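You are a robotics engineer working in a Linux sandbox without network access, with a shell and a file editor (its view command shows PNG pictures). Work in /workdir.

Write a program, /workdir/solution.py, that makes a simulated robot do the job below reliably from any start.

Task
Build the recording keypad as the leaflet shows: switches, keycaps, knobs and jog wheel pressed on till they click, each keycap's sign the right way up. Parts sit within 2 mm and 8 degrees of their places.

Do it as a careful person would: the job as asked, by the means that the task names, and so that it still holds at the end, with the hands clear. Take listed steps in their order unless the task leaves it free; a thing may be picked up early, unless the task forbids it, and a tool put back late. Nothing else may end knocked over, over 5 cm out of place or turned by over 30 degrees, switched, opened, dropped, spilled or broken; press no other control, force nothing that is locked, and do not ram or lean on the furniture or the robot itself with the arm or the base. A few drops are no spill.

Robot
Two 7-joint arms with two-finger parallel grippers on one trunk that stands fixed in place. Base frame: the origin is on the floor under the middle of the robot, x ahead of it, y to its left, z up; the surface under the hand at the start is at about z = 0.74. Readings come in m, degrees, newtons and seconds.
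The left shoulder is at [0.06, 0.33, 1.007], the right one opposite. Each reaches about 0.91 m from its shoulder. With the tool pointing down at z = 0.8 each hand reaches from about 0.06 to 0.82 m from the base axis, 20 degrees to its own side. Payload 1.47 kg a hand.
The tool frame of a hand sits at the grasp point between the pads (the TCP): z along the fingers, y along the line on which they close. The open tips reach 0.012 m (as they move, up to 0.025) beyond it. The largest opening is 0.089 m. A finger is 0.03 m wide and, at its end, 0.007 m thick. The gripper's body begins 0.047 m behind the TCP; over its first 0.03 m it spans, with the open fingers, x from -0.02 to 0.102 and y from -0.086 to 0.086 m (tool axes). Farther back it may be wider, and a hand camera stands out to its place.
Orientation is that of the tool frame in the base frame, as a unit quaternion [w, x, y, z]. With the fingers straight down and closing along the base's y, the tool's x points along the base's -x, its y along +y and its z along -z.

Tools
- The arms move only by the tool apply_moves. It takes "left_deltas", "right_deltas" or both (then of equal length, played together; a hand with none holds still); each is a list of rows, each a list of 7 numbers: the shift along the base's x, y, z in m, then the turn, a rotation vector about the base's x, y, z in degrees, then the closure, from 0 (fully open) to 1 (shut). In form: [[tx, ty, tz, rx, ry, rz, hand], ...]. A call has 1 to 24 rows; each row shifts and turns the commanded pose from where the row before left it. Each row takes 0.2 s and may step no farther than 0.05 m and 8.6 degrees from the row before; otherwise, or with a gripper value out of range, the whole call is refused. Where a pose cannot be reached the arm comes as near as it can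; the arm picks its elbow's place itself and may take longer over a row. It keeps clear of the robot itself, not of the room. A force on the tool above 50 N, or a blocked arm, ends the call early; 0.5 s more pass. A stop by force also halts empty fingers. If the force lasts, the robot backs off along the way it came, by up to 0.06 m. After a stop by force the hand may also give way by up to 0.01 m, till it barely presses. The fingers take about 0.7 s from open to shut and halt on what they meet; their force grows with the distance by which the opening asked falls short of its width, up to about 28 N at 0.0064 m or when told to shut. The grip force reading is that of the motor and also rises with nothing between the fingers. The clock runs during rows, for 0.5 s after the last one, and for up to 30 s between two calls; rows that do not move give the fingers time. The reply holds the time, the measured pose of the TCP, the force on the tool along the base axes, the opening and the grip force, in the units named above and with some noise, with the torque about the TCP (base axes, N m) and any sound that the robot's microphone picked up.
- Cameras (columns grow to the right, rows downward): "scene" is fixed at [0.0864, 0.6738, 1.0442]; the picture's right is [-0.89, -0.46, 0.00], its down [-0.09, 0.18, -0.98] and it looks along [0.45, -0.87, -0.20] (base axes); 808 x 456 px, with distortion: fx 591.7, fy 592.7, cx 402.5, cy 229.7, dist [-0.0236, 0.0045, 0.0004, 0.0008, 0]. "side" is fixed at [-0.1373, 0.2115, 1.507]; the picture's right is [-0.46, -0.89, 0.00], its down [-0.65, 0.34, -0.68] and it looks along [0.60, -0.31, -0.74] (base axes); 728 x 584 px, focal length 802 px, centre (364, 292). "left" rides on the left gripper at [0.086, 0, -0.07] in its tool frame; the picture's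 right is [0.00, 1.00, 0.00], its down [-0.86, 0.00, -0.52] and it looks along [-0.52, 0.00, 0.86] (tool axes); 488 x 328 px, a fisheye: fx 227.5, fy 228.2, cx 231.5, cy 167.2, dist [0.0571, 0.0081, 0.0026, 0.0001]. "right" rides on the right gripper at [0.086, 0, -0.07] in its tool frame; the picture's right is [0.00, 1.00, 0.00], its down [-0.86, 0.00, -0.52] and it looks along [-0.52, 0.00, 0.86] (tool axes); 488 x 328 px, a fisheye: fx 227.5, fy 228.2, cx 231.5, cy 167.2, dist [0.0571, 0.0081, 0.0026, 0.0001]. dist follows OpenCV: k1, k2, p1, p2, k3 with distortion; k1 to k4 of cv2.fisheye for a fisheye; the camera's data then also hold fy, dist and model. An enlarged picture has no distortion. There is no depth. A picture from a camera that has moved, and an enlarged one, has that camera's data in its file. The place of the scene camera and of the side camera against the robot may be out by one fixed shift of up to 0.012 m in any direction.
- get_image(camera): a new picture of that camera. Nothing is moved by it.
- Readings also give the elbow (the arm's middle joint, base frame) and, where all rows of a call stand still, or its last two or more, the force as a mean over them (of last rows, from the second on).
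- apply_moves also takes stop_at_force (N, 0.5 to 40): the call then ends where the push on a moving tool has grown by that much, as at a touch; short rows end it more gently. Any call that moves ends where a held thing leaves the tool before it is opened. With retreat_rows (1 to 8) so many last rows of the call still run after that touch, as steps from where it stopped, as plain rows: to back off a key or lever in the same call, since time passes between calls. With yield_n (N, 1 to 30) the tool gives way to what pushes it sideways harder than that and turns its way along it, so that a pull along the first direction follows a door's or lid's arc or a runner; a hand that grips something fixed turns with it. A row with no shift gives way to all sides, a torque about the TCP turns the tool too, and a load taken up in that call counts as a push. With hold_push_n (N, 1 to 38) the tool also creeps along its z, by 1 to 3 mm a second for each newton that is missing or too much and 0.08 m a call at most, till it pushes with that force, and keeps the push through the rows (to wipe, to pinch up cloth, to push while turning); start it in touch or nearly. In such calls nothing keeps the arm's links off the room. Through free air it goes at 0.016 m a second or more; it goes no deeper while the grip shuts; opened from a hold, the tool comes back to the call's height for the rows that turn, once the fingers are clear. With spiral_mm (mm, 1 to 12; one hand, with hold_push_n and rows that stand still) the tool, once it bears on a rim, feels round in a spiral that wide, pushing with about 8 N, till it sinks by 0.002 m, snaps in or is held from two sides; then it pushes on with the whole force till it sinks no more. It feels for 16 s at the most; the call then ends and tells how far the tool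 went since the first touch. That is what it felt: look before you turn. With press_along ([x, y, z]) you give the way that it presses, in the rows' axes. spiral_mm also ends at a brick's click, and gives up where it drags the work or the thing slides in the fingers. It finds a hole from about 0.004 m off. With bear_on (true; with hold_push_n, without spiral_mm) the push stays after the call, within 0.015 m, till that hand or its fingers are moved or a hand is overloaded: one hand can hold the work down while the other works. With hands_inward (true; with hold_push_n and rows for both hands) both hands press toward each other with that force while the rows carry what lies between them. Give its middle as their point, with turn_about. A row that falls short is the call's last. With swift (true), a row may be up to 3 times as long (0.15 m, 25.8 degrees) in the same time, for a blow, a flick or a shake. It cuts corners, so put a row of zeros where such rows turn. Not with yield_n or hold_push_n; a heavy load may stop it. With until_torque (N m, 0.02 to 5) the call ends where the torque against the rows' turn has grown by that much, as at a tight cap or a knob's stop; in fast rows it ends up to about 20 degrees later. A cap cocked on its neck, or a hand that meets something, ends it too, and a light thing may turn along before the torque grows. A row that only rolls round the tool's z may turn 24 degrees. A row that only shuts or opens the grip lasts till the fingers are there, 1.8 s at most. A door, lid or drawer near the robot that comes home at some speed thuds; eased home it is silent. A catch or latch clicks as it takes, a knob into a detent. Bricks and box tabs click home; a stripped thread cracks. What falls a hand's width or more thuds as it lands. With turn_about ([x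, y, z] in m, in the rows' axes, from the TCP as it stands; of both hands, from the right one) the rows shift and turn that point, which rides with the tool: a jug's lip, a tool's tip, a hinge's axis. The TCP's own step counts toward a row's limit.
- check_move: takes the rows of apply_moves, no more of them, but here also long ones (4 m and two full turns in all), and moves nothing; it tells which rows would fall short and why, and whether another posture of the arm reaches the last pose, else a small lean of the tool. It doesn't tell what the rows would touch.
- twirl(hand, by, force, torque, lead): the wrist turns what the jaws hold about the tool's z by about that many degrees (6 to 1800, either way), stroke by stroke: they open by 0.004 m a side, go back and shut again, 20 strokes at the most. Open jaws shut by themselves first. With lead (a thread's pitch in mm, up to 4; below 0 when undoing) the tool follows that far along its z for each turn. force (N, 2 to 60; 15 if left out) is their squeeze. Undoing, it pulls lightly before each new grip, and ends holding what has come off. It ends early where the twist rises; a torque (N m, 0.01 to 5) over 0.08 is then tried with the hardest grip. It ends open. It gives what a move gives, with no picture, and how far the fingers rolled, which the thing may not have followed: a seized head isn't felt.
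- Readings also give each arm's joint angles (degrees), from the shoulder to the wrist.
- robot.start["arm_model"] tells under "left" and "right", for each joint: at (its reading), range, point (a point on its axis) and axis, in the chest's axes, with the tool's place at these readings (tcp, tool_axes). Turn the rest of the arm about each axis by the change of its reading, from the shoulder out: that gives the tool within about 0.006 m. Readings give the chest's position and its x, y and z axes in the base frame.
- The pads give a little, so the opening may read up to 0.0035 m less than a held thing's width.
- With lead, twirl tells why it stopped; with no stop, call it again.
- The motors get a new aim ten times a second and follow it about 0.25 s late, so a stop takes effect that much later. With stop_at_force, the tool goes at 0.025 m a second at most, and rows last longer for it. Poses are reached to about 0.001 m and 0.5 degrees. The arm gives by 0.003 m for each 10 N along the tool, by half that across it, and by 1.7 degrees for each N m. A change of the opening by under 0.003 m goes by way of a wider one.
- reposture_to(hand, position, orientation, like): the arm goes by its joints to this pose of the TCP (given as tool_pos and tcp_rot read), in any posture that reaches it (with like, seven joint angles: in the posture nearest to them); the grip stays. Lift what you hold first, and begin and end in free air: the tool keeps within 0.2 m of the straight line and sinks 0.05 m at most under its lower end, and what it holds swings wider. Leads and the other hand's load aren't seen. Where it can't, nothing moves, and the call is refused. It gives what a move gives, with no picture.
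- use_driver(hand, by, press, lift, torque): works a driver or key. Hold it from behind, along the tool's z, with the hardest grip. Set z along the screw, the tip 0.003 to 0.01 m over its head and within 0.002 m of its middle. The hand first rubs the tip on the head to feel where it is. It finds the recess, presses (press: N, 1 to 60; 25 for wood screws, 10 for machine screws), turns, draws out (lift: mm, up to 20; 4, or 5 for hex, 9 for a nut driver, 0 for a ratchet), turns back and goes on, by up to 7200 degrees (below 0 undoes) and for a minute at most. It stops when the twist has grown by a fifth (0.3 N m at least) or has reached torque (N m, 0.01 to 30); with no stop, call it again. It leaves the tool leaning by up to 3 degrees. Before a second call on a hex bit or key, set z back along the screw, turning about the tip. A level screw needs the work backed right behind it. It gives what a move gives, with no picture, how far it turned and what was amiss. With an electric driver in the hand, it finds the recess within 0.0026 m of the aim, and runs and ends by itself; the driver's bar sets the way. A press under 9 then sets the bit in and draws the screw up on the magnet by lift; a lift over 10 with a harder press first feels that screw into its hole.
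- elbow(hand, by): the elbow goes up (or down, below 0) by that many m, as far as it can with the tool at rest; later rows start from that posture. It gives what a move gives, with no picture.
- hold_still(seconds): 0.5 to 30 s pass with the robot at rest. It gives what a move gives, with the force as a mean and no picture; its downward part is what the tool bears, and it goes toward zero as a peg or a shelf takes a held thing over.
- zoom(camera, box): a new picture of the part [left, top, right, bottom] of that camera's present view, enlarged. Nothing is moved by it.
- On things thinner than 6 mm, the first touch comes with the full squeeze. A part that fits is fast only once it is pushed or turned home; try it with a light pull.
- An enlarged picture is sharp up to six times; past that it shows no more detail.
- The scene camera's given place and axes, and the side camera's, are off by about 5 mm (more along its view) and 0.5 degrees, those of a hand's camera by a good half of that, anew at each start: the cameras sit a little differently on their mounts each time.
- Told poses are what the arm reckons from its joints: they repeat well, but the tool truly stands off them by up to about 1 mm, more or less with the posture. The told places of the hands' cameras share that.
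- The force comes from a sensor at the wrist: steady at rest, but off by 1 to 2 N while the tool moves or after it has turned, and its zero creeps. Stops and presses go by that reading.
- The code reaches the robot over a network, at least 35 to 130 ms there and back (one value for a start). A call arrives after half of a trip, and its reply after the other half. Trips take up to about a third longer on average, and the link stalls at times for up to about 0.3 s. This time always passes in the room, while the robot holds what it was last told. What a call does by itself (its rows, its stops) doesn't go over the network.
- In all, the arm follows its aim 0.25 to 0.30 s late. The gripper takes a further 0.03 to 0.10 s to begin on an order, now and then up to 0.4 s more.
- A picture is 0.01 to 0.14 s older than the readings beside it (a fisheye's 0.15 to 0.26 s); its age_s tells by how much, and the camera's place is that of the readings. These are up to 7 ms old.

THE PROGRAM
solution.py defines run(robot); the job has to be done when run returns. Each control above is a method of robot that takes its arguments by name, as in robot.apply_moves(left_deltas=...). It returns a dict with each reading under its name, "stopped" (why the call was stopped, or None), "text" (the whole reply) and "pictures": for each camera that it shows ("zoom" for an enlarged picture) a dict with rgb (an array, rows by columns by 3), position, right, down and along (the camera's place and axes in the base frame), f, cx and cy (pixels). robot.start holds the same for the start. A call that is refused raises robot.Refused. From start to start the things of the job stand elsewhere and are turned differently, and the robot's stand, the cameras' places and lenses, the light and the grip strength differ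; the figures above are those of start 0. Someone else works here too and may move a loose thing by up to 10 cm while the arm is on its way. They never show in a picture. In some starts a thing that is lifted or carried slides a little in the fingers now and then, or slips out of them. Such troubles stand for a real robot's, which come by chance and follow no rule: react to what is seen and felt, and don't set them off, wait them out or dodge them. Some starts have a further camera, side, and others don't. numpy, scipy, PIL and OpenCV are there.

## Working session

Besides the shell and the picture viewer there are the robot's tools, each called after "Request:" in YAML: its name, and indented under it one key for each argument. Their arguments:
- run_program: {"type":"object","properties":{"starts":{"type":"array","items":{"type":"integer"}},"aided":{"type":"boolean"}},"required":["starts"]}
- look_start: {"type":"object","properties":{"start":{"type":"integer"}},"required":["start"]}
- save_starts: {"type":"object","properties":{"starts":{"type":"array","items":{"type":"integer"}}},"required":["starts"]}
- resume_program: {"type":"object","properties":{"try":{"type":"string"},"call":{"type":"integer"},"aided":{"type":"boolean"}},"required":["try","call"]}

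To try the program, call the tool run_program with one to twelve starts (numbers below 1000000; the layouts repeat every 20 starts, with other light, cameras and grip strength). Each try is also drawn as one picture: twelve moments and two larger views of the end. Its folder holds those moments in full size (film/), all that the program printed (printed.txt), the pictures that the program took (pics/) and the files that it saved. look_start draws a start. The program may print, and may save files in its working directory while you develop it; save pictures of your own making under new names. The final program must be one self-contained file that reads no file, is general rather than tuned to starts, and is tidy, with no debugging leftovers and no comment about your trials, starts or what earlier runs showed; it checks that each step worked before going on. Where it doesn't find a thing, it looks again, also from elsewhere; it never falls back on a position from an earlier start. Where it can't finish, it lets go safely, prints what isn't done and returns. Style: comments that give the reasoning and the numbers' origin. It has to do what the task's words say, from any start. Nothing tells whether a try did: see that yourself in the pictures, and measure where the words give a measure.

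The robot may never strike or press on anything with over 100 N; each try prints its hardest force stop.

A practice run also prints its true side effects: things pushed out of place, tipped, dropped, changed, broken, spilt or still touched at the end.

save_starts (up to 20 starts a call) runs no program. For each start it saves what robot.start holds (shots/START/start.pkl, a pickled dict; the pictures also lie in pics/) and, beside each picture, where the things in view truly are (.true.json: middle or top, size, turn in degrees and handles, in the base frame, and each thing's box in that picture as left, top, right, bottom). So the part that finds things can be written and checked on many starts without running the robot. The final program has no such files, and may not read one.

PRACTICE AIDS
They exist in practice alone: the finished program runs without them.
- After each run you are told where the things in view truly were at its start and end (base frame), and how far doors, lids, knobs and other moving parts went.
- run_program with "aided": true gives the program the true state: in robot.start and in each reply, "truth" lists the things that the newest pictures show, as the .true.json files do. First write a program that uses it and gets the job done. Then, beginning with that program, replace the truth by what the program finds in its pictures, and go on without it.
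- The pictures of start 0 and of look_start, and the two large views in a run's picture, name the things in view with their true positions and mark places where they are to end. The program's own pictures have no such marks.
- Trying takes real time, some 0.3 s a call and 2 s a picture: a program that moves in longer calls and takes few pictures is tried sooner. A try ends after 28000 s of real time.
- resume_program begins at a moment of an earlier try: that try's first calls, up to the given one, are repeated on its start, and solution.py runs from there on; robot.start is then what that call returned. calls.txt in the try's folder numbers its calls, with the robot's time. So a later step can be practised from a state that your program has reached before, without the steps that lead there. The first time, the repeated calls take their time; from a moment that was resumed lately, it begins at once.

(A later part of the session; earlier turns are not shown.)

```bash
cd /workdir; ls; ls runs | tail -20; wc -l dev/*.py; cat dev/p0_head.py dev/p1_geometry.py
```

```text
dev
pics
runs
shots
solution.py
start0
view
011_start2
011_start8
012_start0
012_start1
012_start20
012_start3
012_start4
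012_start5
013_start10
013_start11
013_start12
013_start13
013_start14
013_start15
013_start16
013_start17
013_start18
013_start6
013_start7
013_start9
    90 dev/ba.py
    67 dev/ba_t.py
    10 dev/build.py
    64 dev/core.py
    42 dev/dbg.py
    14 dev/mont.py
     8 dev/ov.py
     8 dev/p0_head.py
   264 dev/p1_geometry.py
   256 dev/p2_parts.py
   211 dev/p3_arm.py
   238 dev/p4_table.py
   168 dev/p5_plan.py
   386 dev/p6_job.py
    14 dev/rec.py
    12 dev/replay.py
    15 dev/runner.py
    14 dev/summ.py
    68 dev/xl.py
  1949 total
"""Build the recording keypad as its leaflet shows.

The hand cameras survey the table, and edge models of the case and the parts are
fitted to their pictures. Each part is then looked at from close by, taken, seen
again in the fingers, and pressed into its slot till the microphone hears it click.
A part that has fallen over, or that the arm at the case cannot take well, is first
stood up or put elsewhere. After any surprise the table is surveyed anew.
"""
import contextlib
import itertools

import cv2
import numpy as np
from scipy import ndimage
from scipy.optimize import least_squares
from scipy.spatial import ConvexHull
from scipy.spatial.transform import Rotation

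# ---------------------------------------------------------------------------
# Geometry. Lengths are mm, angles degrees, poses 4 x 4 matrices.
# ---------------------------------------------------------------------------

UP = np.array([0.0, 0.0, 1.0])


def turn(*rotation_vector):
    return Rotation.from_rotvec(np.ravel(rotation_vector), degrees=True).as_matrix()


def rotation_vector(matrix):
    return Rotation.from_matrix(matrix).as_rotvec(degrees=True)


def wrap(angle, period=360.0):
    return (angle + period / 2) % period - period / 2


def heading(vector):
    return np.degrees(np.arctan2(vector[1], vector[0]))


def unit(vectors):
    return vectors / (np.linalg.norm(vectors, axis=-1, keepdims=True) + 1e-12)


def pose(position=(0, 0, 0), rotation=np.eye(3)):
    result = np.eye(4)
    result[:3, :3], result[:3, 3] = rotation, position
    return result


def level_pose(x, y, z, yaw=0.0):
    return pose((x, y, z), turn(0, 0, yaw))


def inverse(frame):
    return pose(-frame[:3, :3].T @ frame[:3, 3], frame[:3, :3].T)


def apply(frame, points):
    return np.asarray(points, float) @ frame[:3, :3].T + frame[:3, 3]


def raised(frame, height):
    return pose((0, 0, height)) @ frame


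def grid(*axes):
    return np.array(list(itertools.product(*axes)), float)


def rectangle(length, width, z):
    return np.array([[x * length / 2, y * width / 2, z]
                     for x, y in ((1, 1), (-1, 1), (-1, -1), (1, -1))])


def square(width, z):
    return rectangle(width, width, z)


def circle(diameter, z, corners=32, at=(0, 0)):
    angle = np.arange(corners) * 2 * np.pi / corners
    return np.c_[at[0] + diameter / 2 * np.cos(angle), at[1] + diameter / 2 * np.sin(angle),
                 np.full(corners, z)]


def points_along(start, end, step):
    count = max(1, round(np.linalg.norm(end - start) / step))
    return start + (np.arange(count)[:, None] + 0.5) / count * (end - start)


class Shape:
    """A thing as a camera sees it: points on its edges, and convex blocks that hide edges.

    Each row of edges holds a point, the edge's direction and the normals of the
    two faces that meet there. A smooth edge shows only where it is the outline.
    """

    def __init__(self, edges=np.zeros((0, 4, 3)), smooth=(), blocks=()):
        self.edges, self.smooth, self.blocks = edges, np.array(smooth, bool), list(blocks)

    def __add__(self, other):
        return Shape(np.r_[self.edges, other.edges], np.r_[self.smooth, other.smooth],
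                     self.blocks + other.blocks)

    def at(self, frame):
        edges = self.edges @ frame[:3, :3].T
        edges[:, 0] += frame[:3, 3]
        blocks = [(planes @ inverse(frame), apply(frame, corners), colour)
                  for planes, corners, colour in self.blocks]
        return Shape(edges, self.smooth, blocks)

    @property
    def corners(self):
        return np.concatenate([corners for _, corners, _ in self.blocks])

    def hides(self, points, eye):
        """Whether a block lies on the line from each point to the eye."""
        ray = unit(eye - points)
        start = points + 0.3 * ray          # a point on a block's own surface is not hidden
        hidden = np.zeros(len(points), bool)
        for planes, _, _ in self.blocks:
            slope = ray @ planes[:, :3].T + 1e-9
            crossing = -(start @ planes[:, :3].T + planes[:, 3] + 0.02) / slope
            enters = np.where(slope < 0, crossing, 0).max(1).clip(0)
            hidden |= enters < np.where(slope > 0, crossing, np.inf).min(1)
        return hidden

    def visible_edges(self, eye, cover=None):
        """Points and directions of the edges that show from eye, past the shape cover."""
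        facing = np.einsum('nkj,nj->nk', self.edges[:, 2:], eye - self.edges[:, 0]) > 0
        edges = self.edges[np.where(self.smooth, facing[:, 0] != facing[:, 1], facing.any(1))]
        for shape in (self, cover or Shape()):
            edges = edges[~shape.hides(edges[:, 0], eye)]
        return edges[:, 0], edges[:, 1]


def block(colour, *rings, step=1.5):
    """The convex solid round the given rings of corners."""
    corners = np.concatenate(rings)
    hull = ConvexHull(corners)
    edges, smooth = [], []
    for face, others in enumerate(hull.neighbors):
        for other in others[others > face]:
            normals = hull.equations[[face, other], :3]
            if normals[0] @ normals[1] < 0.9999:
                start, end = corners[np.intersect1d(*hull.simplices[[face, other]])]
                for point in points_along(start, end, step):
                    edges.append([point, unit(end - start), *normals])
                    smooth.append(normals[0] @ normals[1] > np.cos(np.radians(35)))
    planes = np.unique(hull.equations.round(5), axis=0)
    return Shape(np.array(edges), smooth, [(planes, corners, colour)])


def outline(ring, step=1.5):
    """A closed line drawn on a surface that faces up."""
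    edges = [[point, unit(end - start), UP, UP] for start, end in zip(ring, np.roll(ring, 1, 0))
             for point in points_along(start, end, step)]
    return Shape(np.array(edges), [False] * len(edges))


# ---------------------------------------------------------------------------
# Pictures, and fitting shapes to them
# ---------------------------------------------------------------------------

class View:
    """An enlarged, and so undistorted, picture of a hand's camera."""

    def __init__(self, picture, tool, arm):
        self.rgb, self.tool, self.arm = picture['rgb'], tool, arm
        self.focal = picture['f']
        self.centre = np.array([picture['cx'], picture['cy']])
        self.size = np.array(self.rgb.shape[1::-1])
        self.soft = cv2.GaussianBlur(self.rgb.astype(np.float32), (0, 0), 0.8)
        # Most of a picture is plain, so its median slope is the camera's grain.
        self.grain = np.median(np.linalg.norm(np.diff(self.soft[::4], axis=1), axis=2))

    @property
    def camera(self):
        return self.tool @ self.arm.mount

    @property
    def eye(self):
        return self.camera[:3, 3]

    def project(self, points, camera=None):
        local = apply(inverse(self.camera if camera is None else camera), points)
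        return self.centre + self.focal * local[..., :2] / local[..., 2:].clip(1)

    def on_level(self, pixels, z):
        """Where the rays through the pixels meet the height z."""
        flat = (np.asarray(pixels, float) - self.centre) / self.focal
        rays = np.concatenate([flat, np.ones_like(flat[..., :1])], -1) @ self.camera[:3, :3].T
        return self.eye + rays * (z - self.eye[2]) / rays[..., 2:].clip(None, -1e-3)

    def holds(self, pixels, margin=0):
        return ((pixels >= margin) & (pixels <= self.size - 1 - margin)).all(-1)

    def pixels_per_mm(self, point):
        return self.focal / apply(inverse(self.camera), point)[2]

    def sample(self, pixels, image=None):
        """Interpolated values of image (the picture if left out) at a 2-D array of pixels."""
        return cv2.remap(self.soft if image is None else image, pixels.astype(np.float32), None,
                         cv2.INTER_LINEAR, borderMode=cv2.BORDER_REPLICATE)

    def edge_pixels(self, points, directions):
        """Where edge points show, and the unit vectors across the edges there."""
        pixels = self.project(points)
        along = unit(self.project(points + 0.1 * directions) - pixels)
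        return pixels, along[:, ::-1] * [-1, 1]

    def nearest_edges(self, pixels, across, reach):
        """Offset along across to the likeliest edge within reach pixels, and its weight."""
        steps = np.arange(-np.ceil(reach) - 1, np.ceil(reach) + 1.1, 0.5)
        line = pixels[:, None] + steps[:, None] * across[:, None]
        aside = across[:, None, ::-1] * [-1, 1]
        left, middle, right = (self.sample(line + k * aside) for k in (-1.5, 0, 1.5))
        profile = (left + middle + right) / 3
        slope = np.linalg.norm(profile[:, 2:] - profile[:, :-2], axis=2)
        before, here, after = slope[:, :-2], slope[:, 1:-1], slope[:, 2:]
        # An edge counts as far as it stands out from the grain and runs the expected way.
        askew = np.linalg.norm(right - left, axis=2)[:, 2:-2]
        contrast = here ** 2 / (here ** 2 + (2.5 * self.grain + 0.5) ** 2 + 0.5 * askew ** 2)
        merit = here ** 0.3 * contrast * (here >= before) * (here > after) / (1 + (steps[2:-2] / reach) ** 2)
        best = np.arange(len(pixels)), merit.argmax(1)
        peak = (before - after) / (2 * (before - 2 * here + after) - 1e-6)
        return steps[2:-2][best[1]] + 0.5 * peak[best].clip(-1, 1), contrast[best] * (merit[best] > 0)

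    def match(self, shape, reach, cover=None):
        """Pair the shape's visible edge points with edges of the picture, up to reach pixels off."""
        points, directions = shape.visible_edges(self.eye, cover)
        pixels, across = self.edge_pixels(points, directions)
        seen = self.holds(pixels, 3)
        if seen.sum() < 8:
            return np.zeros((0, 3)), np.zeros((0, 2)), np.zeros((0, 2)), np.zeros(0)
        offset, weight = self.nearest_edges(pixels[seen], across[seen], reach)
        return points[seen], pixels[seen] + offset[:, None] * across[seen], across[seen], weight

    def agreement(self, shape, cover=None, within=0.3):
        """The share, from 0 to 1, of the shape's edges that lie within so many mm of a real edge."""
        slack = max(0.8, within * self.pixels_per_mm(shape.edges[:, 0].mean(0)))
        points, found, across, weight = self.match(shape, 1.5 * slack, cover)
        miss = ((self.project(points) - found) * across).sum(1)
        return float(np.mean(weight * np.exp(-0.5 * (miss / slack) ** 2))) if len(miss) else 0.0

    def fit(self, shape, frame, spread, reach=1.5, cover=None, axes=np.eye(3)):
        """Move the shape from frame till its edges lie on the picture's.

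        spread says how far frame may be off, as three shifts and three turns in
        the given axes; 0 holds a freedom fixed. Edges are sought reach mm far.
        """
        def moved(change):
            change = change * spread
            return pose(frame[:3, 3] + axes @ change[:3], turn(axes @ change[3:]) @ frame[:3, :3])

        change, scale = np.zeros(6), self.pixels_per_mm(frame[:3, 3])
        for pixel_reach in np.geomspace(max(reach * scale, 2), max(0.25 * scale, 1.5), 4):
            points, found, across, weight = self.match(shape.at(moved(change)), pixel_reach, cover)
            local = apply(inverse(moved(change)), points)

            def misses(change):
                return ((self.project(apply(moved(change), local)) - found) * across).sum(1)

            slopes = np.transpose([misses(change + 1e-3 * e) - misses(change) for e in np.eye(6)]) * 1e3
            for _ in range(5):
                miss = misses(change)
                # Neighbouring points share their errors, so each counts as good to 0.3 mm only.
                trust = weight ** 2 / (1 + (3 * miss / pixel_reach) ** 2) ** 2 / (0.3 * scale) ** 2
                normal = slopes.T @ (trust[:, None] * slopes) + np.eye(6)
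                change = change - np.linalg.solve(normal, slopes.T @ (trust * miss) + change)
        return moved(change)
```

```bash
cd /workdir; cat dev/p2_parts.py dev/p3_arm.py
```

```text
from p1_geometry import *  # DEV

# ---------------------------------------------------------------------------
# The kit. Sizes were measured in close pictures and agree with the jaws'
# readings. A part's frame is at the middle of its foot; the case's is at the
# middle of its top plate, with x toward the wheel and y toward the knobs.
# ---------------------------------------------------------------------------

TABLE = 740.0
PLATE = TABLE + 22.0
TRAY_POCKET, TRAY_TOP = TABLE + 5.0, TABLE + 13.3
UPRIGHT = 20                            # a part that tilts less than this is handled as if it stood
LEANING = (0, *range(25, 180, 15))      # the tilts to try for a part that leans on something


def rounded(length, width, radius, z):
    return np.concatenate([circle(2 * radius, z, 12, corner[:2])
                           for corner in rectangle(length - 2 * radius, width - 2 * radius, z)])


BAR = rectangle(9.6, 2.0, 0)[:, :2] - [0, 4.2]
# Outlines of the signs, the right way up as on the leaflet.
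SIGNS = {
    'orange': [[(-1.0, 5.5), (-5.8, 2.1), (-1.0, -1.3), (-1.0, 1.2), (2.1, 1.2), (3.3, 0.1), (3.3, -1.7),
                (2.1, -2.9), (-2.4, -2.9), (-2.4, -4.7), (2.9, -4.7), (5.2, -2.6), (5.2, 1.0), (2.9, 3.0),
                (-1.0, 3.0)]],
    'purple': [[(4.9, 2.2), (-2.1, 5.1), (-3.6, 5.1), (-3.6, -5.4), (-2.1, -5.4), (-2.1, -0.6)]],
    'yellow': [[(-1.2, 5.1), (-4.2, -4.6), (4.2, -4.6), (2.1, 2.2), (0.5, -3.0), (-0.5, -2.7), (1.3, 3.2),
                (1.7, 3.2), (1.2, 5.1)]],
    'white': [[(0.9, 5.1), (-0.6, 5.1), (-0.6, -1.3), (-1.8, -1.1), (-3.2, -1.6), (-4.2, -3.0), (-3.3, -4.5),
               (-1.6, -5.0), (0.1, -4.4), (0.9, -3.2), (0.9, 2.1), (4.8, 2.1)]],
    'blue': [[(-5.4, 0), (0, -3.8), (0, 3.8)], [(-0.3, 0), (4.7, -3.8), (4.7, 3.8)]],
    'black': [square(6.7, 0)[:, :2] + [0, 1.8], BAR],
    'green': [[(4.6, 0), (-3.2, 4.5), (-3.2, -4.5)]],
    'red': [circle(7.3, 0, 16, (0, 1.9))[:, :2], BAR],
}


class Kind:
    """One sort of part.

    width is what the jaws read on it, hold the height above its foot for the
    finger tips, seat the height of its foot over the plate when it is home,
    stroke how far above that it meets the hole's rim, the stem or the shaft,
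    period the turn after which it looks the same (0: round), and tilts those
    at which it can rest on a level surface.
    """

    def __init__(self, name, colour, body, width, hold, seat, stroke, period, tilts, sign=()):
        self.name, self.colour, self.body, self.sign = name, colour, body, sign
        self.width, self.hold, self.seat, self.stroke = width, hold, seat, stroke
        self.period, self.tilts = period, tilts
        self.height = body.corners[:, 2].max()
        self.middle = UP * self.height / 2
        self.shape = sum((outline(np.c_[line, np.full(len(line), self.height)]) for line in sign), body)

    def resting(self, middle, floor, yaw, tilt):
        """Its frame when it rests on the height floor, with its middle over the given point."""
        frame = pose((*middle[:2], 0), turn(0, 0, yaw) @ turn(0, tilt, 0)) @ pose(-self.middle)
        return raised(frame, floor - apply(frame, self.body.corners)[:, 2].min())

    def squared(self, frame):
        """The frame as the pads will set it: tilted about a level y axis only, or upright if nearly so."""
        yaw = heading(frame[:3, 1]) - 90
        tilt = np.degrees(np.arctan2(frame[:3, 2] @ turn(0, 0, yaw)[:, 0], frame[2, 2]))
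        rotation = turn(0, 0, yaw + 180 * (tilt < -UPRIGHT)) @ turn(0, abs(tilt) * (abs(tilt) > UPRIGHT), 0)
        return pose(apply(frame, self.middle), rotation) @ pose(-self.middle)


def keycap(colour):
    body = block(colour, rounded(17.9, 17.9, 1.5, 0), rounded(17.9, 17.9, 1.5, 7.6), rounded(15.7, 15.7, 1.5, 11))
    body += outline(square(6.2, 0)).at(pose(rotation=turn(180, 0, 0)))         # the socket's mouth
    return Kind(colour + ' keycap', colour, body, 17.7, 3.2, 7.7, 3.0, 360, (0, 90, 180), SIGNS[colour])


def knob(name, colour, width, top, height):
    body = block(colour, circle(width, 0), circle(width, height - 1.5), circle(top, height))
    body += outline(circle(8.4, 0, 16)).at(pose(rotation=turn(180, 0, 0)))     # the bore's mouth
    return Kind(name, colour, body, width, 5.0, 0.2, 11.9, 0, (0, 90, 180))


SWITCH = Kind(
    'switch', 'white',
    block('black', circle(4, 0, 12), circle(4, 2.3, 12))
    + block('black', square(10.8, 2.3), square(13.7, 3.5), square(13.7, 7.8))
    + block('white', square(15.7, 7.8), square(15.7, 8.6))
    + block('white', square(14, 8.6), square(13.9, 14.4), square(12.8, 15.1))
    + block('red', square(6.9, 15), square(6.9, 15.12))
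    + block('red', rectangle(4, 1.4, 15.1), rectangle(4, 1.4, 18.5))
    + block('red', rectangle(1.4, 4, 15.1), rectangle(1.4, 4, 18.5)),
    14.1, 10.9, -8.0, 8.0, 90, (0, 98, 77, 41, 142, 180))

CASE_BODY = block('grey', rounded(195.6, 139.6, 5, TABLE - PLATE), rounded(195.6, 139.6, 5, 0), step=4)
HOLE = outline(square(14.14, 0), 2)
SHAFT = block('grey', circle(6, 0, 16), circle(6, 11, 16), circle(4, 12.1, 16))


class Slot:
    """A place on the case: what goes there, what shows while it is empty, and what must be in first."""

    def __init__(self, kind, x, y, bare=Shape(), under=None):
        self.kind, self.bare, self.under = kind, bare.at(pose((x, y, 0))), under
        self.frame = pose((x, y, kind.seat))
        self.filled = self.confirmed = False       # heard to click home, and seen there afterwards


def leaflet_slots():
    """The slots in the order of the leaflet's steps, filled as its picture from above shows."""
    holes = [(x, y) for y in (-1, -46) for x in (-72, -47, -22, 3)]
    switches = [Slot(SWITCH, x, y, HOLE) for x, y in holes]
    keycaps = [Slot(keycap(colour), x, y, under=switch) for colour, (x, y), switch in zip(SIGNS, holes, switches)]
    knobs = [Slot(knob(colour + ' knob', colour, 17.55, 16.1, 17), x, 47, SHAFT)
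             for colour, x in (('gold', -68), ('teal', -26), ('pink', 16))]
    return switches + keycaps + knobs + [Slot(knob('jog wheel', 'white', 43.9, 42.2, 15.4), 60, -22, SHAFT)]


# ---------------------------------------------------------------------------
# Telling the parts in a picture
# ---------------------------------------------------------------------------

# Colours as (log red/green, log blue/green), counted from white. Each camera is
# balanced on the table's wood, the one colour that is always in view.
TINTS = {'wood': (0.13, -0.27), 'grey': (-0.08, 0.12), 'white': (0.03, -0.03), 'black': (0.02, -0.03),
         'red': (0.93, -0.1), 'orange': (0.53, -0.73), 'gold': (0.21, -0.77), 'yellow': (0.13, -0.99),
         'green': (-0.5, -0.46), 'teal': (-1.2, 0.0), 'blue': (-0.32, 0.46), 'purple': (0.33, 0.56),
         'pink': (0.51, 0.14)}


def wood_colour(views):
    pixels = np.concatenate([view.soft[::4, ::4].reshape(-1, 3) for view in views])
    red, green, blue = pixels.T
    return np.median(pixels[(red > 1.25 * blue) & (green > blue) & (green > 60)], axis=0)


def likeness(view, pixels, colour):
    """How well, from 0 to 1, the view shows the named colour at a 2-D array of pixels."""
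    def above(values, limit, softness):
        return 0.5 + 0.5 * np.tanh((values - limit) / softness)

    logs = np.log((view.sample(pixels) + 8) / (view.arm.wood + 8))     # 8 keeps dark grain in bounds
    light = logs[..., 1]
    tint = logs[..., ::2] - logs[..., 1:2] + TINTS['wood']
    wanted = np.array(TINTS[colour])
    strength = np.linalg.norm(wanted)
    if strength < 0.2:
        neutral = np.exp(-0.5 * ((tint - wanted) ** 2).sum(-1) / 0.13 ** 2)
        if colour == 'black':
            return np.sqrt(neutral) * above(-light, 0.35, 0.25)
        return neutral * above(light, -0.45 if colour == 'white' else -0.9, 0.25)
    along, across = tint @ wanted / strength, tint @ (wanted[::-1] * [-1, 1]) / strength
    if colour == 'wood':        # sheen pales the wood and shade deepens it
        return above(-abs(across), -0.1, 0.02) * above(-abs(along - 0.34), -0.2, 0.02) * above(light, -1.0, 0.1)
    return np.exp(-0.5 * (np.arctan2(across, along) / 0.25) ** 2) * above(along, 0.62 * strength, 0.1)


def colour_match(view, shape, cover):
    """How well the picture shows each block's colour inside that block's outline."""
    labels = np.zeros(view.rgb.shape[:2], np.uint8)
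    blocks = sorted(shape.blocks, key=lambda b: -np.linalg.norm(b[1].mean(0) - view.eye)) + cover.blocks
    for number, (_, corners, _) in enumerate(blocks, 1):
        cv2.fillConvexPoly(labels, cv2.convexHull(view.project(corners).round().astype(np.int32)), number)
    logs, weights = [0.0], [1e-6]
    for colour in {colour for _, _, colour in shape.blocks}:
        numbers = [number for number, b in enumerate(blocks[:len(shape.blocks)], 1) if b[2] == colour]
        pixels = np.argwhere(np.isin(labels, numbers))[:, ::-1]
        if len(pixels):         # a geometric mean, so that each colour has to be there
            logs.append(np.log(likeness(view, pixels[None, ::1 + len(pixels) // 2000], colour).mean() + 0.01))
            weights.append(np.sqrt(len(pixels)))
    return np.exp(np.average(logs, weights=weights))


def sign_match(view, kind, frame):
    """Correlation of a keycap's top, taken to be at frame, with its sign."""
    drawn = np.zeros((130, 130), np.uint8)                  # 13 mm square, 10 pixels a mm
    for line in kind.sign:
        cv2.fillPoly(drawn, [np.round(np.array(line)[:, ::-1] * 10 + 64.5).astype(np.int32)], 255)
    steps = (np.arange(130) - 64.5) / 10
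    seen = view.sample(view.project(apply(frame, grid(steps, steps, [kind.height])))[None]).sum(-1)
    drawn = cv2.GaussianBlur(drawn, (0, 0), 3)
    dark_sign = kind.colour in ('orange', 'yellow', 'white')
    return np.corrcoef(drawn.ravel(), seen.ravel() * (-1 if dark_sign else 1))[0, 1]


def tilt_of(frame):
    return np.degrees(np.arccos(np.clip(frame[2, 2], -1, 1)))


def merit(view, kind, frame, cover):
    """How sure it is, from 0 to 1, that a part of this kind is at frame: edges, colour and sign."""
    shape = kind.shape if tilt_of(frame) < UPRIGHT else kind.body
    score = view.agreement(shape.at(frame), cover) * min(1.0, 2 * colour_match(view, shape.at(frame), cover))
    if kind.sign:               # without the sign to go by, there is less to be sure of
        score *= np.clip(sign_match(view, kind, frame), 0, 1) ** 2 if shape is kind.shape else 0.7
    return score


def slide_into_place(view, shape, frames, radius, grain, cover):
    """Shift each frame, level and by up to radius mm, to where the shape's edges fit best.

    The picture is shrunk to about grain mm a pixel and split by edge direction,
    so that all shifts are scored at once. Returns (score, frame), best first.
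    """
    middle = apply(frames[0], shape.corners.mean(0))
    scale = view.pixels_per_mm(middle)
    shrink = min(1.0, 1 / (grain * scale))
    extent = (radius + 1.3 * np.linalg.norm(shape.corners - shape.corners.mean(0), axis=1).max()) * scale
    low = (view.project(middle) - extent).clip(0, view.size - 40).astype(int)
    high = (view.project(middle) + extent).clip(low + 40, view.size).astype(int)
    small = cv2.resize(view.soft[low[1]:high[1], low[0]:high[0]], None, fx=shrink, fy=shrink,
                       interpolation=cv2.INTER_AREA)
    by_row, by_column = np.gradient(small, axis=(0, 1))
    slopes = np.array([np.linalg.norm(np.cos(a) * by_column + np.sin(a) * by_row, axis=2)
                       for a in np.arange(12) * np.pi / 12])
    slopes = (slopes - np.roll(slopes, 6, axis=0)).clip(0)
    # Edges stand out from their surroundings; the saturation keeps strong ones from ruling.
    slopes = slopes / (slopes + 4 + 0.5 * ndimage.uniform_filter(slopes, (1, 5, 5)))
    reach = int(np.ceil(radius * scale * shrink))
    slopes = np.pad(slopes, ((0, 0), (reach, reach), (reach, reach)))
    windows = np.lib.stride_tricks.sliding_window_view(slopes, (2 * reach + 1,) * 2, axis=(1, 2))
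    results = []
    for frame in frames:
        pixels, across = view.edge_pixels(*shape.at(frame).visible_edges(view.eye, cover))
        pixels = np.round((pixels - low + 0.5) * shrink - 0.5).astype(int)
        seen = ((pixels >= 0) & (pixels < small.shape[1::-1])).all(1)
        if seen.sum() >= 12:
            column, row = pixels[seen].T
            direction = np.round(np.arctan2(*across[seen].T[::-1]) * 12 / np.pi).astype(int) % 12
            scores = windows[direction, row, column].mean(0)
            best = np.array(np.unravel_index(scores.argmax(), scores.shape))[::-1]
            there = view.on_level(view.project(middle) + (best - reach) / shrink, middle[2])
            results.append((scores.max(), pose(there - middle) @ frame))
    return sorted(results, key=lambda result: -result[0])


# Merits: from close by a part in a pose that fits scores 0.6 to 0.9, and anything else under 0.4.
CERTAIN, SURE, LIKELY, FAINT = 0.65, 0.45, 0.28, 0.12


def locate(view, kind, point, tilts, floors, radius, cover=Shape()):
    """The best (merit, frame) for a part of this kind resting on one of the floors, around point."""
    best = 0.0, None
    for tilt, floor in itertools.product(tilts, floors):
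        period = 360 if tilt % 180 else kind.period if tilt == 0 else min(kind.period, 90)
        shape = (kind.shape if tilt == 0 else kind.body).at(pose(-kind.middle))
        middle = view.on_level(view.project(point), floor + kind.height / 2)
        frames = [kind.resting(middle, floor, yaw, tilt) @ pose(kind.middle)
                  for yaw in range(0, max(period, 1), 8 if tilt else 6)]
        spread = ((3, 3, 4, 8, 8, 6) if tilts is LEANING
                  else (1.5, 1.5, 0.3, 0, 3 * bool(tilt % 180), 5 * bool(period)))
        for _, frame in slide_into_place(view, shape, frames, radius, 0.5, cover)[:3]:
            axes = turn(0, 0, heading(frame[:3, 1]) - 90)
            frame = view.fit(shape, frame, np.array(spread), 1.0, cover, axes) @ pose(-kind.middle)
            best = max(best, (merit(view, kind, frame, cover), frame), key=lambda result: result[0])
        if best[0] > CERTAIN and kind.period and tilts is not LEANING:      # knobs look alike upside down
            break
    return best
from p1_geometry import *  # DEV

# ---------------------------------------------------------------------------
# The arms
# ---------------------------------------------------------------------------

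FULL_GAP = 88.8
SHOULDER = np.array([60.0, 330.0, 1007.0])      # the left one


def tool_pose(position, yaw, lean=0.0):
    """Fingers down, the camera on the side yaw; lean raises the camera by a turn about the closing axis."""
    return pose(position, turn(0, 0, yaw) @ np.diag([1.0, -1.0, -1.0]) @ turn(0, lean, 0))


def tool_yaw(tool):
    return heading(tool[:3, 1]) + 90


def finger_length(gap):
    """How far the tips reach past the TCP: they swing on 55 mm links, from 12 (open) to 25 mm."""
    return 12 + np.sqrt(55 ** 2 - (gap / 2 - 8.9) ** 2) - np.sqrt(55 ** 2 - (FULL_GAP / 2 - 8.9) ** 2)


def fingers(gap):
    """The two fingers in the tool frame, drawn a little stout: pads 30 mm wide with a rib behind."""
    tip, shape = finger_length(gap), Shape()
    for side in (-1, 1):
        def slab(width, thickness, z):
            return rectangle(width, thickness, z) + [0, side * (gap + thickness) / 2, 0]
        shape += block('black', slab(31, 6.5, tip + 0.3), slab(31, 9, tip - 38), step=10)
        shape += block('black', slab(17, 12, tip - 7), slab(17, 30, tip - 60), step=10)
    return shape


def hand_points(gap):
    """Points over the hand's outside, in the tool frame, to test for room."""
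    tip = finger_length(gap)
    half = np.concatenate([
        grid(np.linspace(-15, 15, 7), [gap / 2, gap / 2 + 6], [tip, tip - 20]),                 # pads
        grid([-8, 8], [gap / 2 + 12], [tip - 8]), grid([-8, 8], [gap / 2 + 16], [tip - 25]),    # ribs
        grid([-13, 13], [gap / 2 + 28], [tip - 45]), grid([-20, 0, 20], [25, 45, gap / 2 + 48], [-47]),
        grid(np.linspace(-20, 107, 9), [8, 25], [-46]), grid([107], [8, 25], [-70, -95]),       # body, camera
        grid([-62], [8, 25], [-85, -110, -135]), grid([-45, 0, 45], [15, 50], [-85, -135, -185, -235])])
    return np.r_[half, half * [1, -1, 1]]


class Trouble(Exception):
    """A step did not go as planned."""


class Arm:
    def __init__(self, robot, side):
        self.robot, self.side = robot, side
        self.sign = 1 if side == 'left' else -1
        self.shoulder = SHOULDER * [1, self.sign, 1]
        self.closure = 0.0
        self.wood = None                    # the table's colour as this arm's camera renders it
        self.load = None                    # the Part that it holds, placed in the tool frame
        self.parked = self.calibrated = False
        self.clicks = 0                     # how many the microphone has heard
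        self.failures = []                  # poses that it did not reach, and how far round each counts
        self.read(robot.start)
        self.lens = robot.start['pictures'][side]
        self.told_mount = inverse(self.tool) @ pose(np.multiply(self.lens['position'], 1e3),
                                                    self.axes_of(self.lens))
        self.mount = self.told_mount

    @staticmethod
    def axes_of(picture):
        axes = np.transpose([picture['right'], picture['down'], picture['along']])
        return Rotation.from_matrix(axes).as_matrix()

    def read(self, reply):
        w, x, y, z = reply[self.side + '_tcp_rot']
        self.tool = pose(np.multiply(reply[self.side + '_tool_pos'], 1e3),
                         Rotation.from_quat([x, y, z, w]).as_matrix())
        self.gap = reply[self.side + '_finger_gap'] * 1e3
        self.force = np.array(reply[self.side + '_ft_force'])
        self.joints = np.array(reply[self.side + '_joint angles'])
        self.clicks += any(line.startswith('heard') and ('snap' in line or 'click' in line)
                           for line in reply['text'].splitlines())
        self.stopped = reply['stopped']
        if self.load and self.gap < self.load.kind.width - 4:
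            self.load = None
            raise Trouble('the part has slipped out of the fingers')

    @property
    def position(self):
        return self.tool[:3, 3]

    def twist(self, tool):
        """About what the last joint reads there: the camera's side against the line from the shoulder."""
        return wrap(tool_yaw(tool) - heading(tool[:3, 3] - self.shoulder))

    def effort(self, tool):
        """A small cost for the time it takes to get there, so that needless turns and changes of arm are left out."""
        return 1.5 if self.parked else abs(self.twist(tool) - self.twist(self.tool)) / 200

    def outside(self):
        """Points over the hand and its load, in the tool frame."""
        return np.r_[hand_points(self.gap), self.load.corners[::3] if self.load else np.zeros((0, 3))]

    def failures_at(self, tool):
        return sum(np.linalg.norm(tool[:3, 3] - other[:3, 3]) < radius
                   and abs(wrap(tool_yaw(tool) - tool_yaw(other))) < radius + 10
                   for other, radius in self.failures)

    def command(self, control, **arguments):
        try:
            return control(**arguments)
        except self.robot.Refused as refusal:
            raise Trouble(str(refusal)) from refusal

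    def play(self, rows, **options):
        """Run rows of shifts and turns with the present closure; False if they were stopped."""
        rows = [[*(float(v) / 1e3 for v in row[:3]), *map(float, row[3:]), self.closure] for row in rows]
        for first in range(0, len(rows), 24):
            self.read(self.command(self.robot.apply_moves, **{self.side + '_deltas': rows[first:first + 24]},
                                   **options))
            if self.stopped:
                return False
        return True

    def route(self, targets, step):
        """Poses from here on straight lines through the targets, at most step mm and 8 degrees apart."""
        poses, twist = [self.tool], self.sign * self.joints[6]
        for target in targets:
            here, shift = poses[-1], target[:3, 3] - poses[-1][:3, 3]
            # Of the two ways round, take the one that keeps the last joint off its stops.
            yaw = (self.twist(target) - twist
                   + wrap(heading(target[:3, 3] - self.shoulder) - heading(here[:3, 3] - self.shoulder)))
            direct = wrap(tool_yaw(target) - tool_yaw(here))
            yaw = direct if np.linalg.norm(shift[:2]) < 20 and abs(direct) < 10 else yaw + wrap(direct - yaw)
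            twist += yaw - wrap(heading(target[:3, 3] - self.shoulder) - heading(here[:3, 3] - self.shoulder))
            tilt = rotation_vector(here[:3, :3].T @ turn(0, 0, -yaw) @ target[:3, :3])
            count = int(np.ceil(max(np.linalg.norm(shift) / step, np.hypot(yaw, np.linalg.norm(tilt)) / 8, 1)))
            poses += [pose(here[:3, 3] + share * shift, turn(0, 0, share * yaw) @ here[:3, :3] @ turn(share * tilt))
                      for share in np.arange(1, count + 1) / count]
        return poses

    def move(self, *targets, step=45.0, **options):
        poses = self.route(targets, step)
        rows = np.array([[*(b - a)[:3, 3], *rotation_vector(b[:3, :3] @ a[:3, :3].T)]
                         for a, b in zip(poses, poses[1:])])
        # The wrist sticks at turns of under a degree, and then they only throw the tip aside.
        rows[:, 3:] *= np.linalg.norm(rows[:, 3:], axis=1).sum() > 0.8
        return self.play(rows, **options)

    def go(self, *targets, step=45.0):
        """A move through free air, which has to arrive."""
        if not self.move(*targets, step=step):
            raise Trouble(self.stopped)
        if np.linalg.norm(self.position - targets[-1][:3, 3]) > 4:
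            self.failures.append((pose((*targets[-1][:2, 3], 780), targets[-1][:3, :3]), 40))
            raise Trouble('the arm fell short')

    def descend(self, target):
        """Go down to target slowly enough to stop at a touch, which means that something is amiss."""
        if not self.move(target, step=5, stop_at_force=4) or self.position[2] > target[2, 3] + 1.6:
            self.failures.append((target, 5))
            raise Trouble('the hand met something on its way down')

    def aim(self, point, place, heights):
        """Bring a point in the tool frame over place, on the way down through the heights above it.

        The joints' friction leaves the hand up to 1 mm aside, by the way that it last
        went. So the error is taken out while it sinks, as it will when it presses.
        """
        for height in heights:
            shift = place + height * UP - apply(self.tool, point)
            if height < heights[0] and np.linalg.norm(shift[:2]) < 0.25:
                break
            if not self.play([[*shift * [0.8, 0.8, 1], 0, 0, 0]]):
                raise Trouble(self.stopped)

    def set_gap(self, gap):
        self.closure = float(np.clip(1 - gap / FULL_GAP, 0, 1))

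    def grip(self, gap):
        self.set_gap(gap)
        self.play([np.zeros(6)])

    def reposture(self, target):
        """Go to target with the elbow straight up."""
        x, y, z, w = Rotation.from_matrix(target[:3, :3]).as_quat()
        like = [-self.sign * heading(target[:3, 3] - self.shoulder), 0, 0, 120, 0, 60,
                self.sign * self.twist(target)]
        try:
            self.read(self.robot.reposture_to(hand=self.side, position=(target[:3, 3] / 1e3).tolist(),
                                              orientation=[float(v) for v in (w, x, y, z)],
                                              like=[float(v) for v in like]))
        except self.robot.Refused:
            self.move(target)

    def zoom(self, box):
        reply = self.command(self.robot.zoom, camera=self.side, box=[int(round(b)) for b in box])
        picture = reply['pictures']['zoom']
        # The picture's axes are told more finely than the tool's quaternion.
        return View(picture, pose(self.position, self.axes_of(picture) @ self.told_mount[:3, :3].T), self)

    def look(self, centre, radius):
        """An enlarged picture of the ball of this radius round centre."""
        ball = centre + radius * np.r_[np.eye(3), -np.eye(3)] @ (self.tool @ self.mount)[:3, :3].T
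        local = apply(inverse(self.tool @ self.mount), ball)
        angle = np.arctan2(np.hypot(local[:, 0], local[:, 1]), local[:, 2])
        bent = angle * np.polyval([*self.lens['dist'][::-1], 1], angle ** 2)      # cv2.fisheye's model
        pixels = (unit(local[:, :2]) * bent[:, None] * [self.lens['f'], self.lens['fy']]
                  + [self.lens['cx'], self.lens['cy']])
        size = np.array(self.lens['rgb'].shape[1::-1])
        return self.zoom(np.r_[pixels.min(0).clip(0, size - 40), pixels.max(0).clip(40, size)])
```

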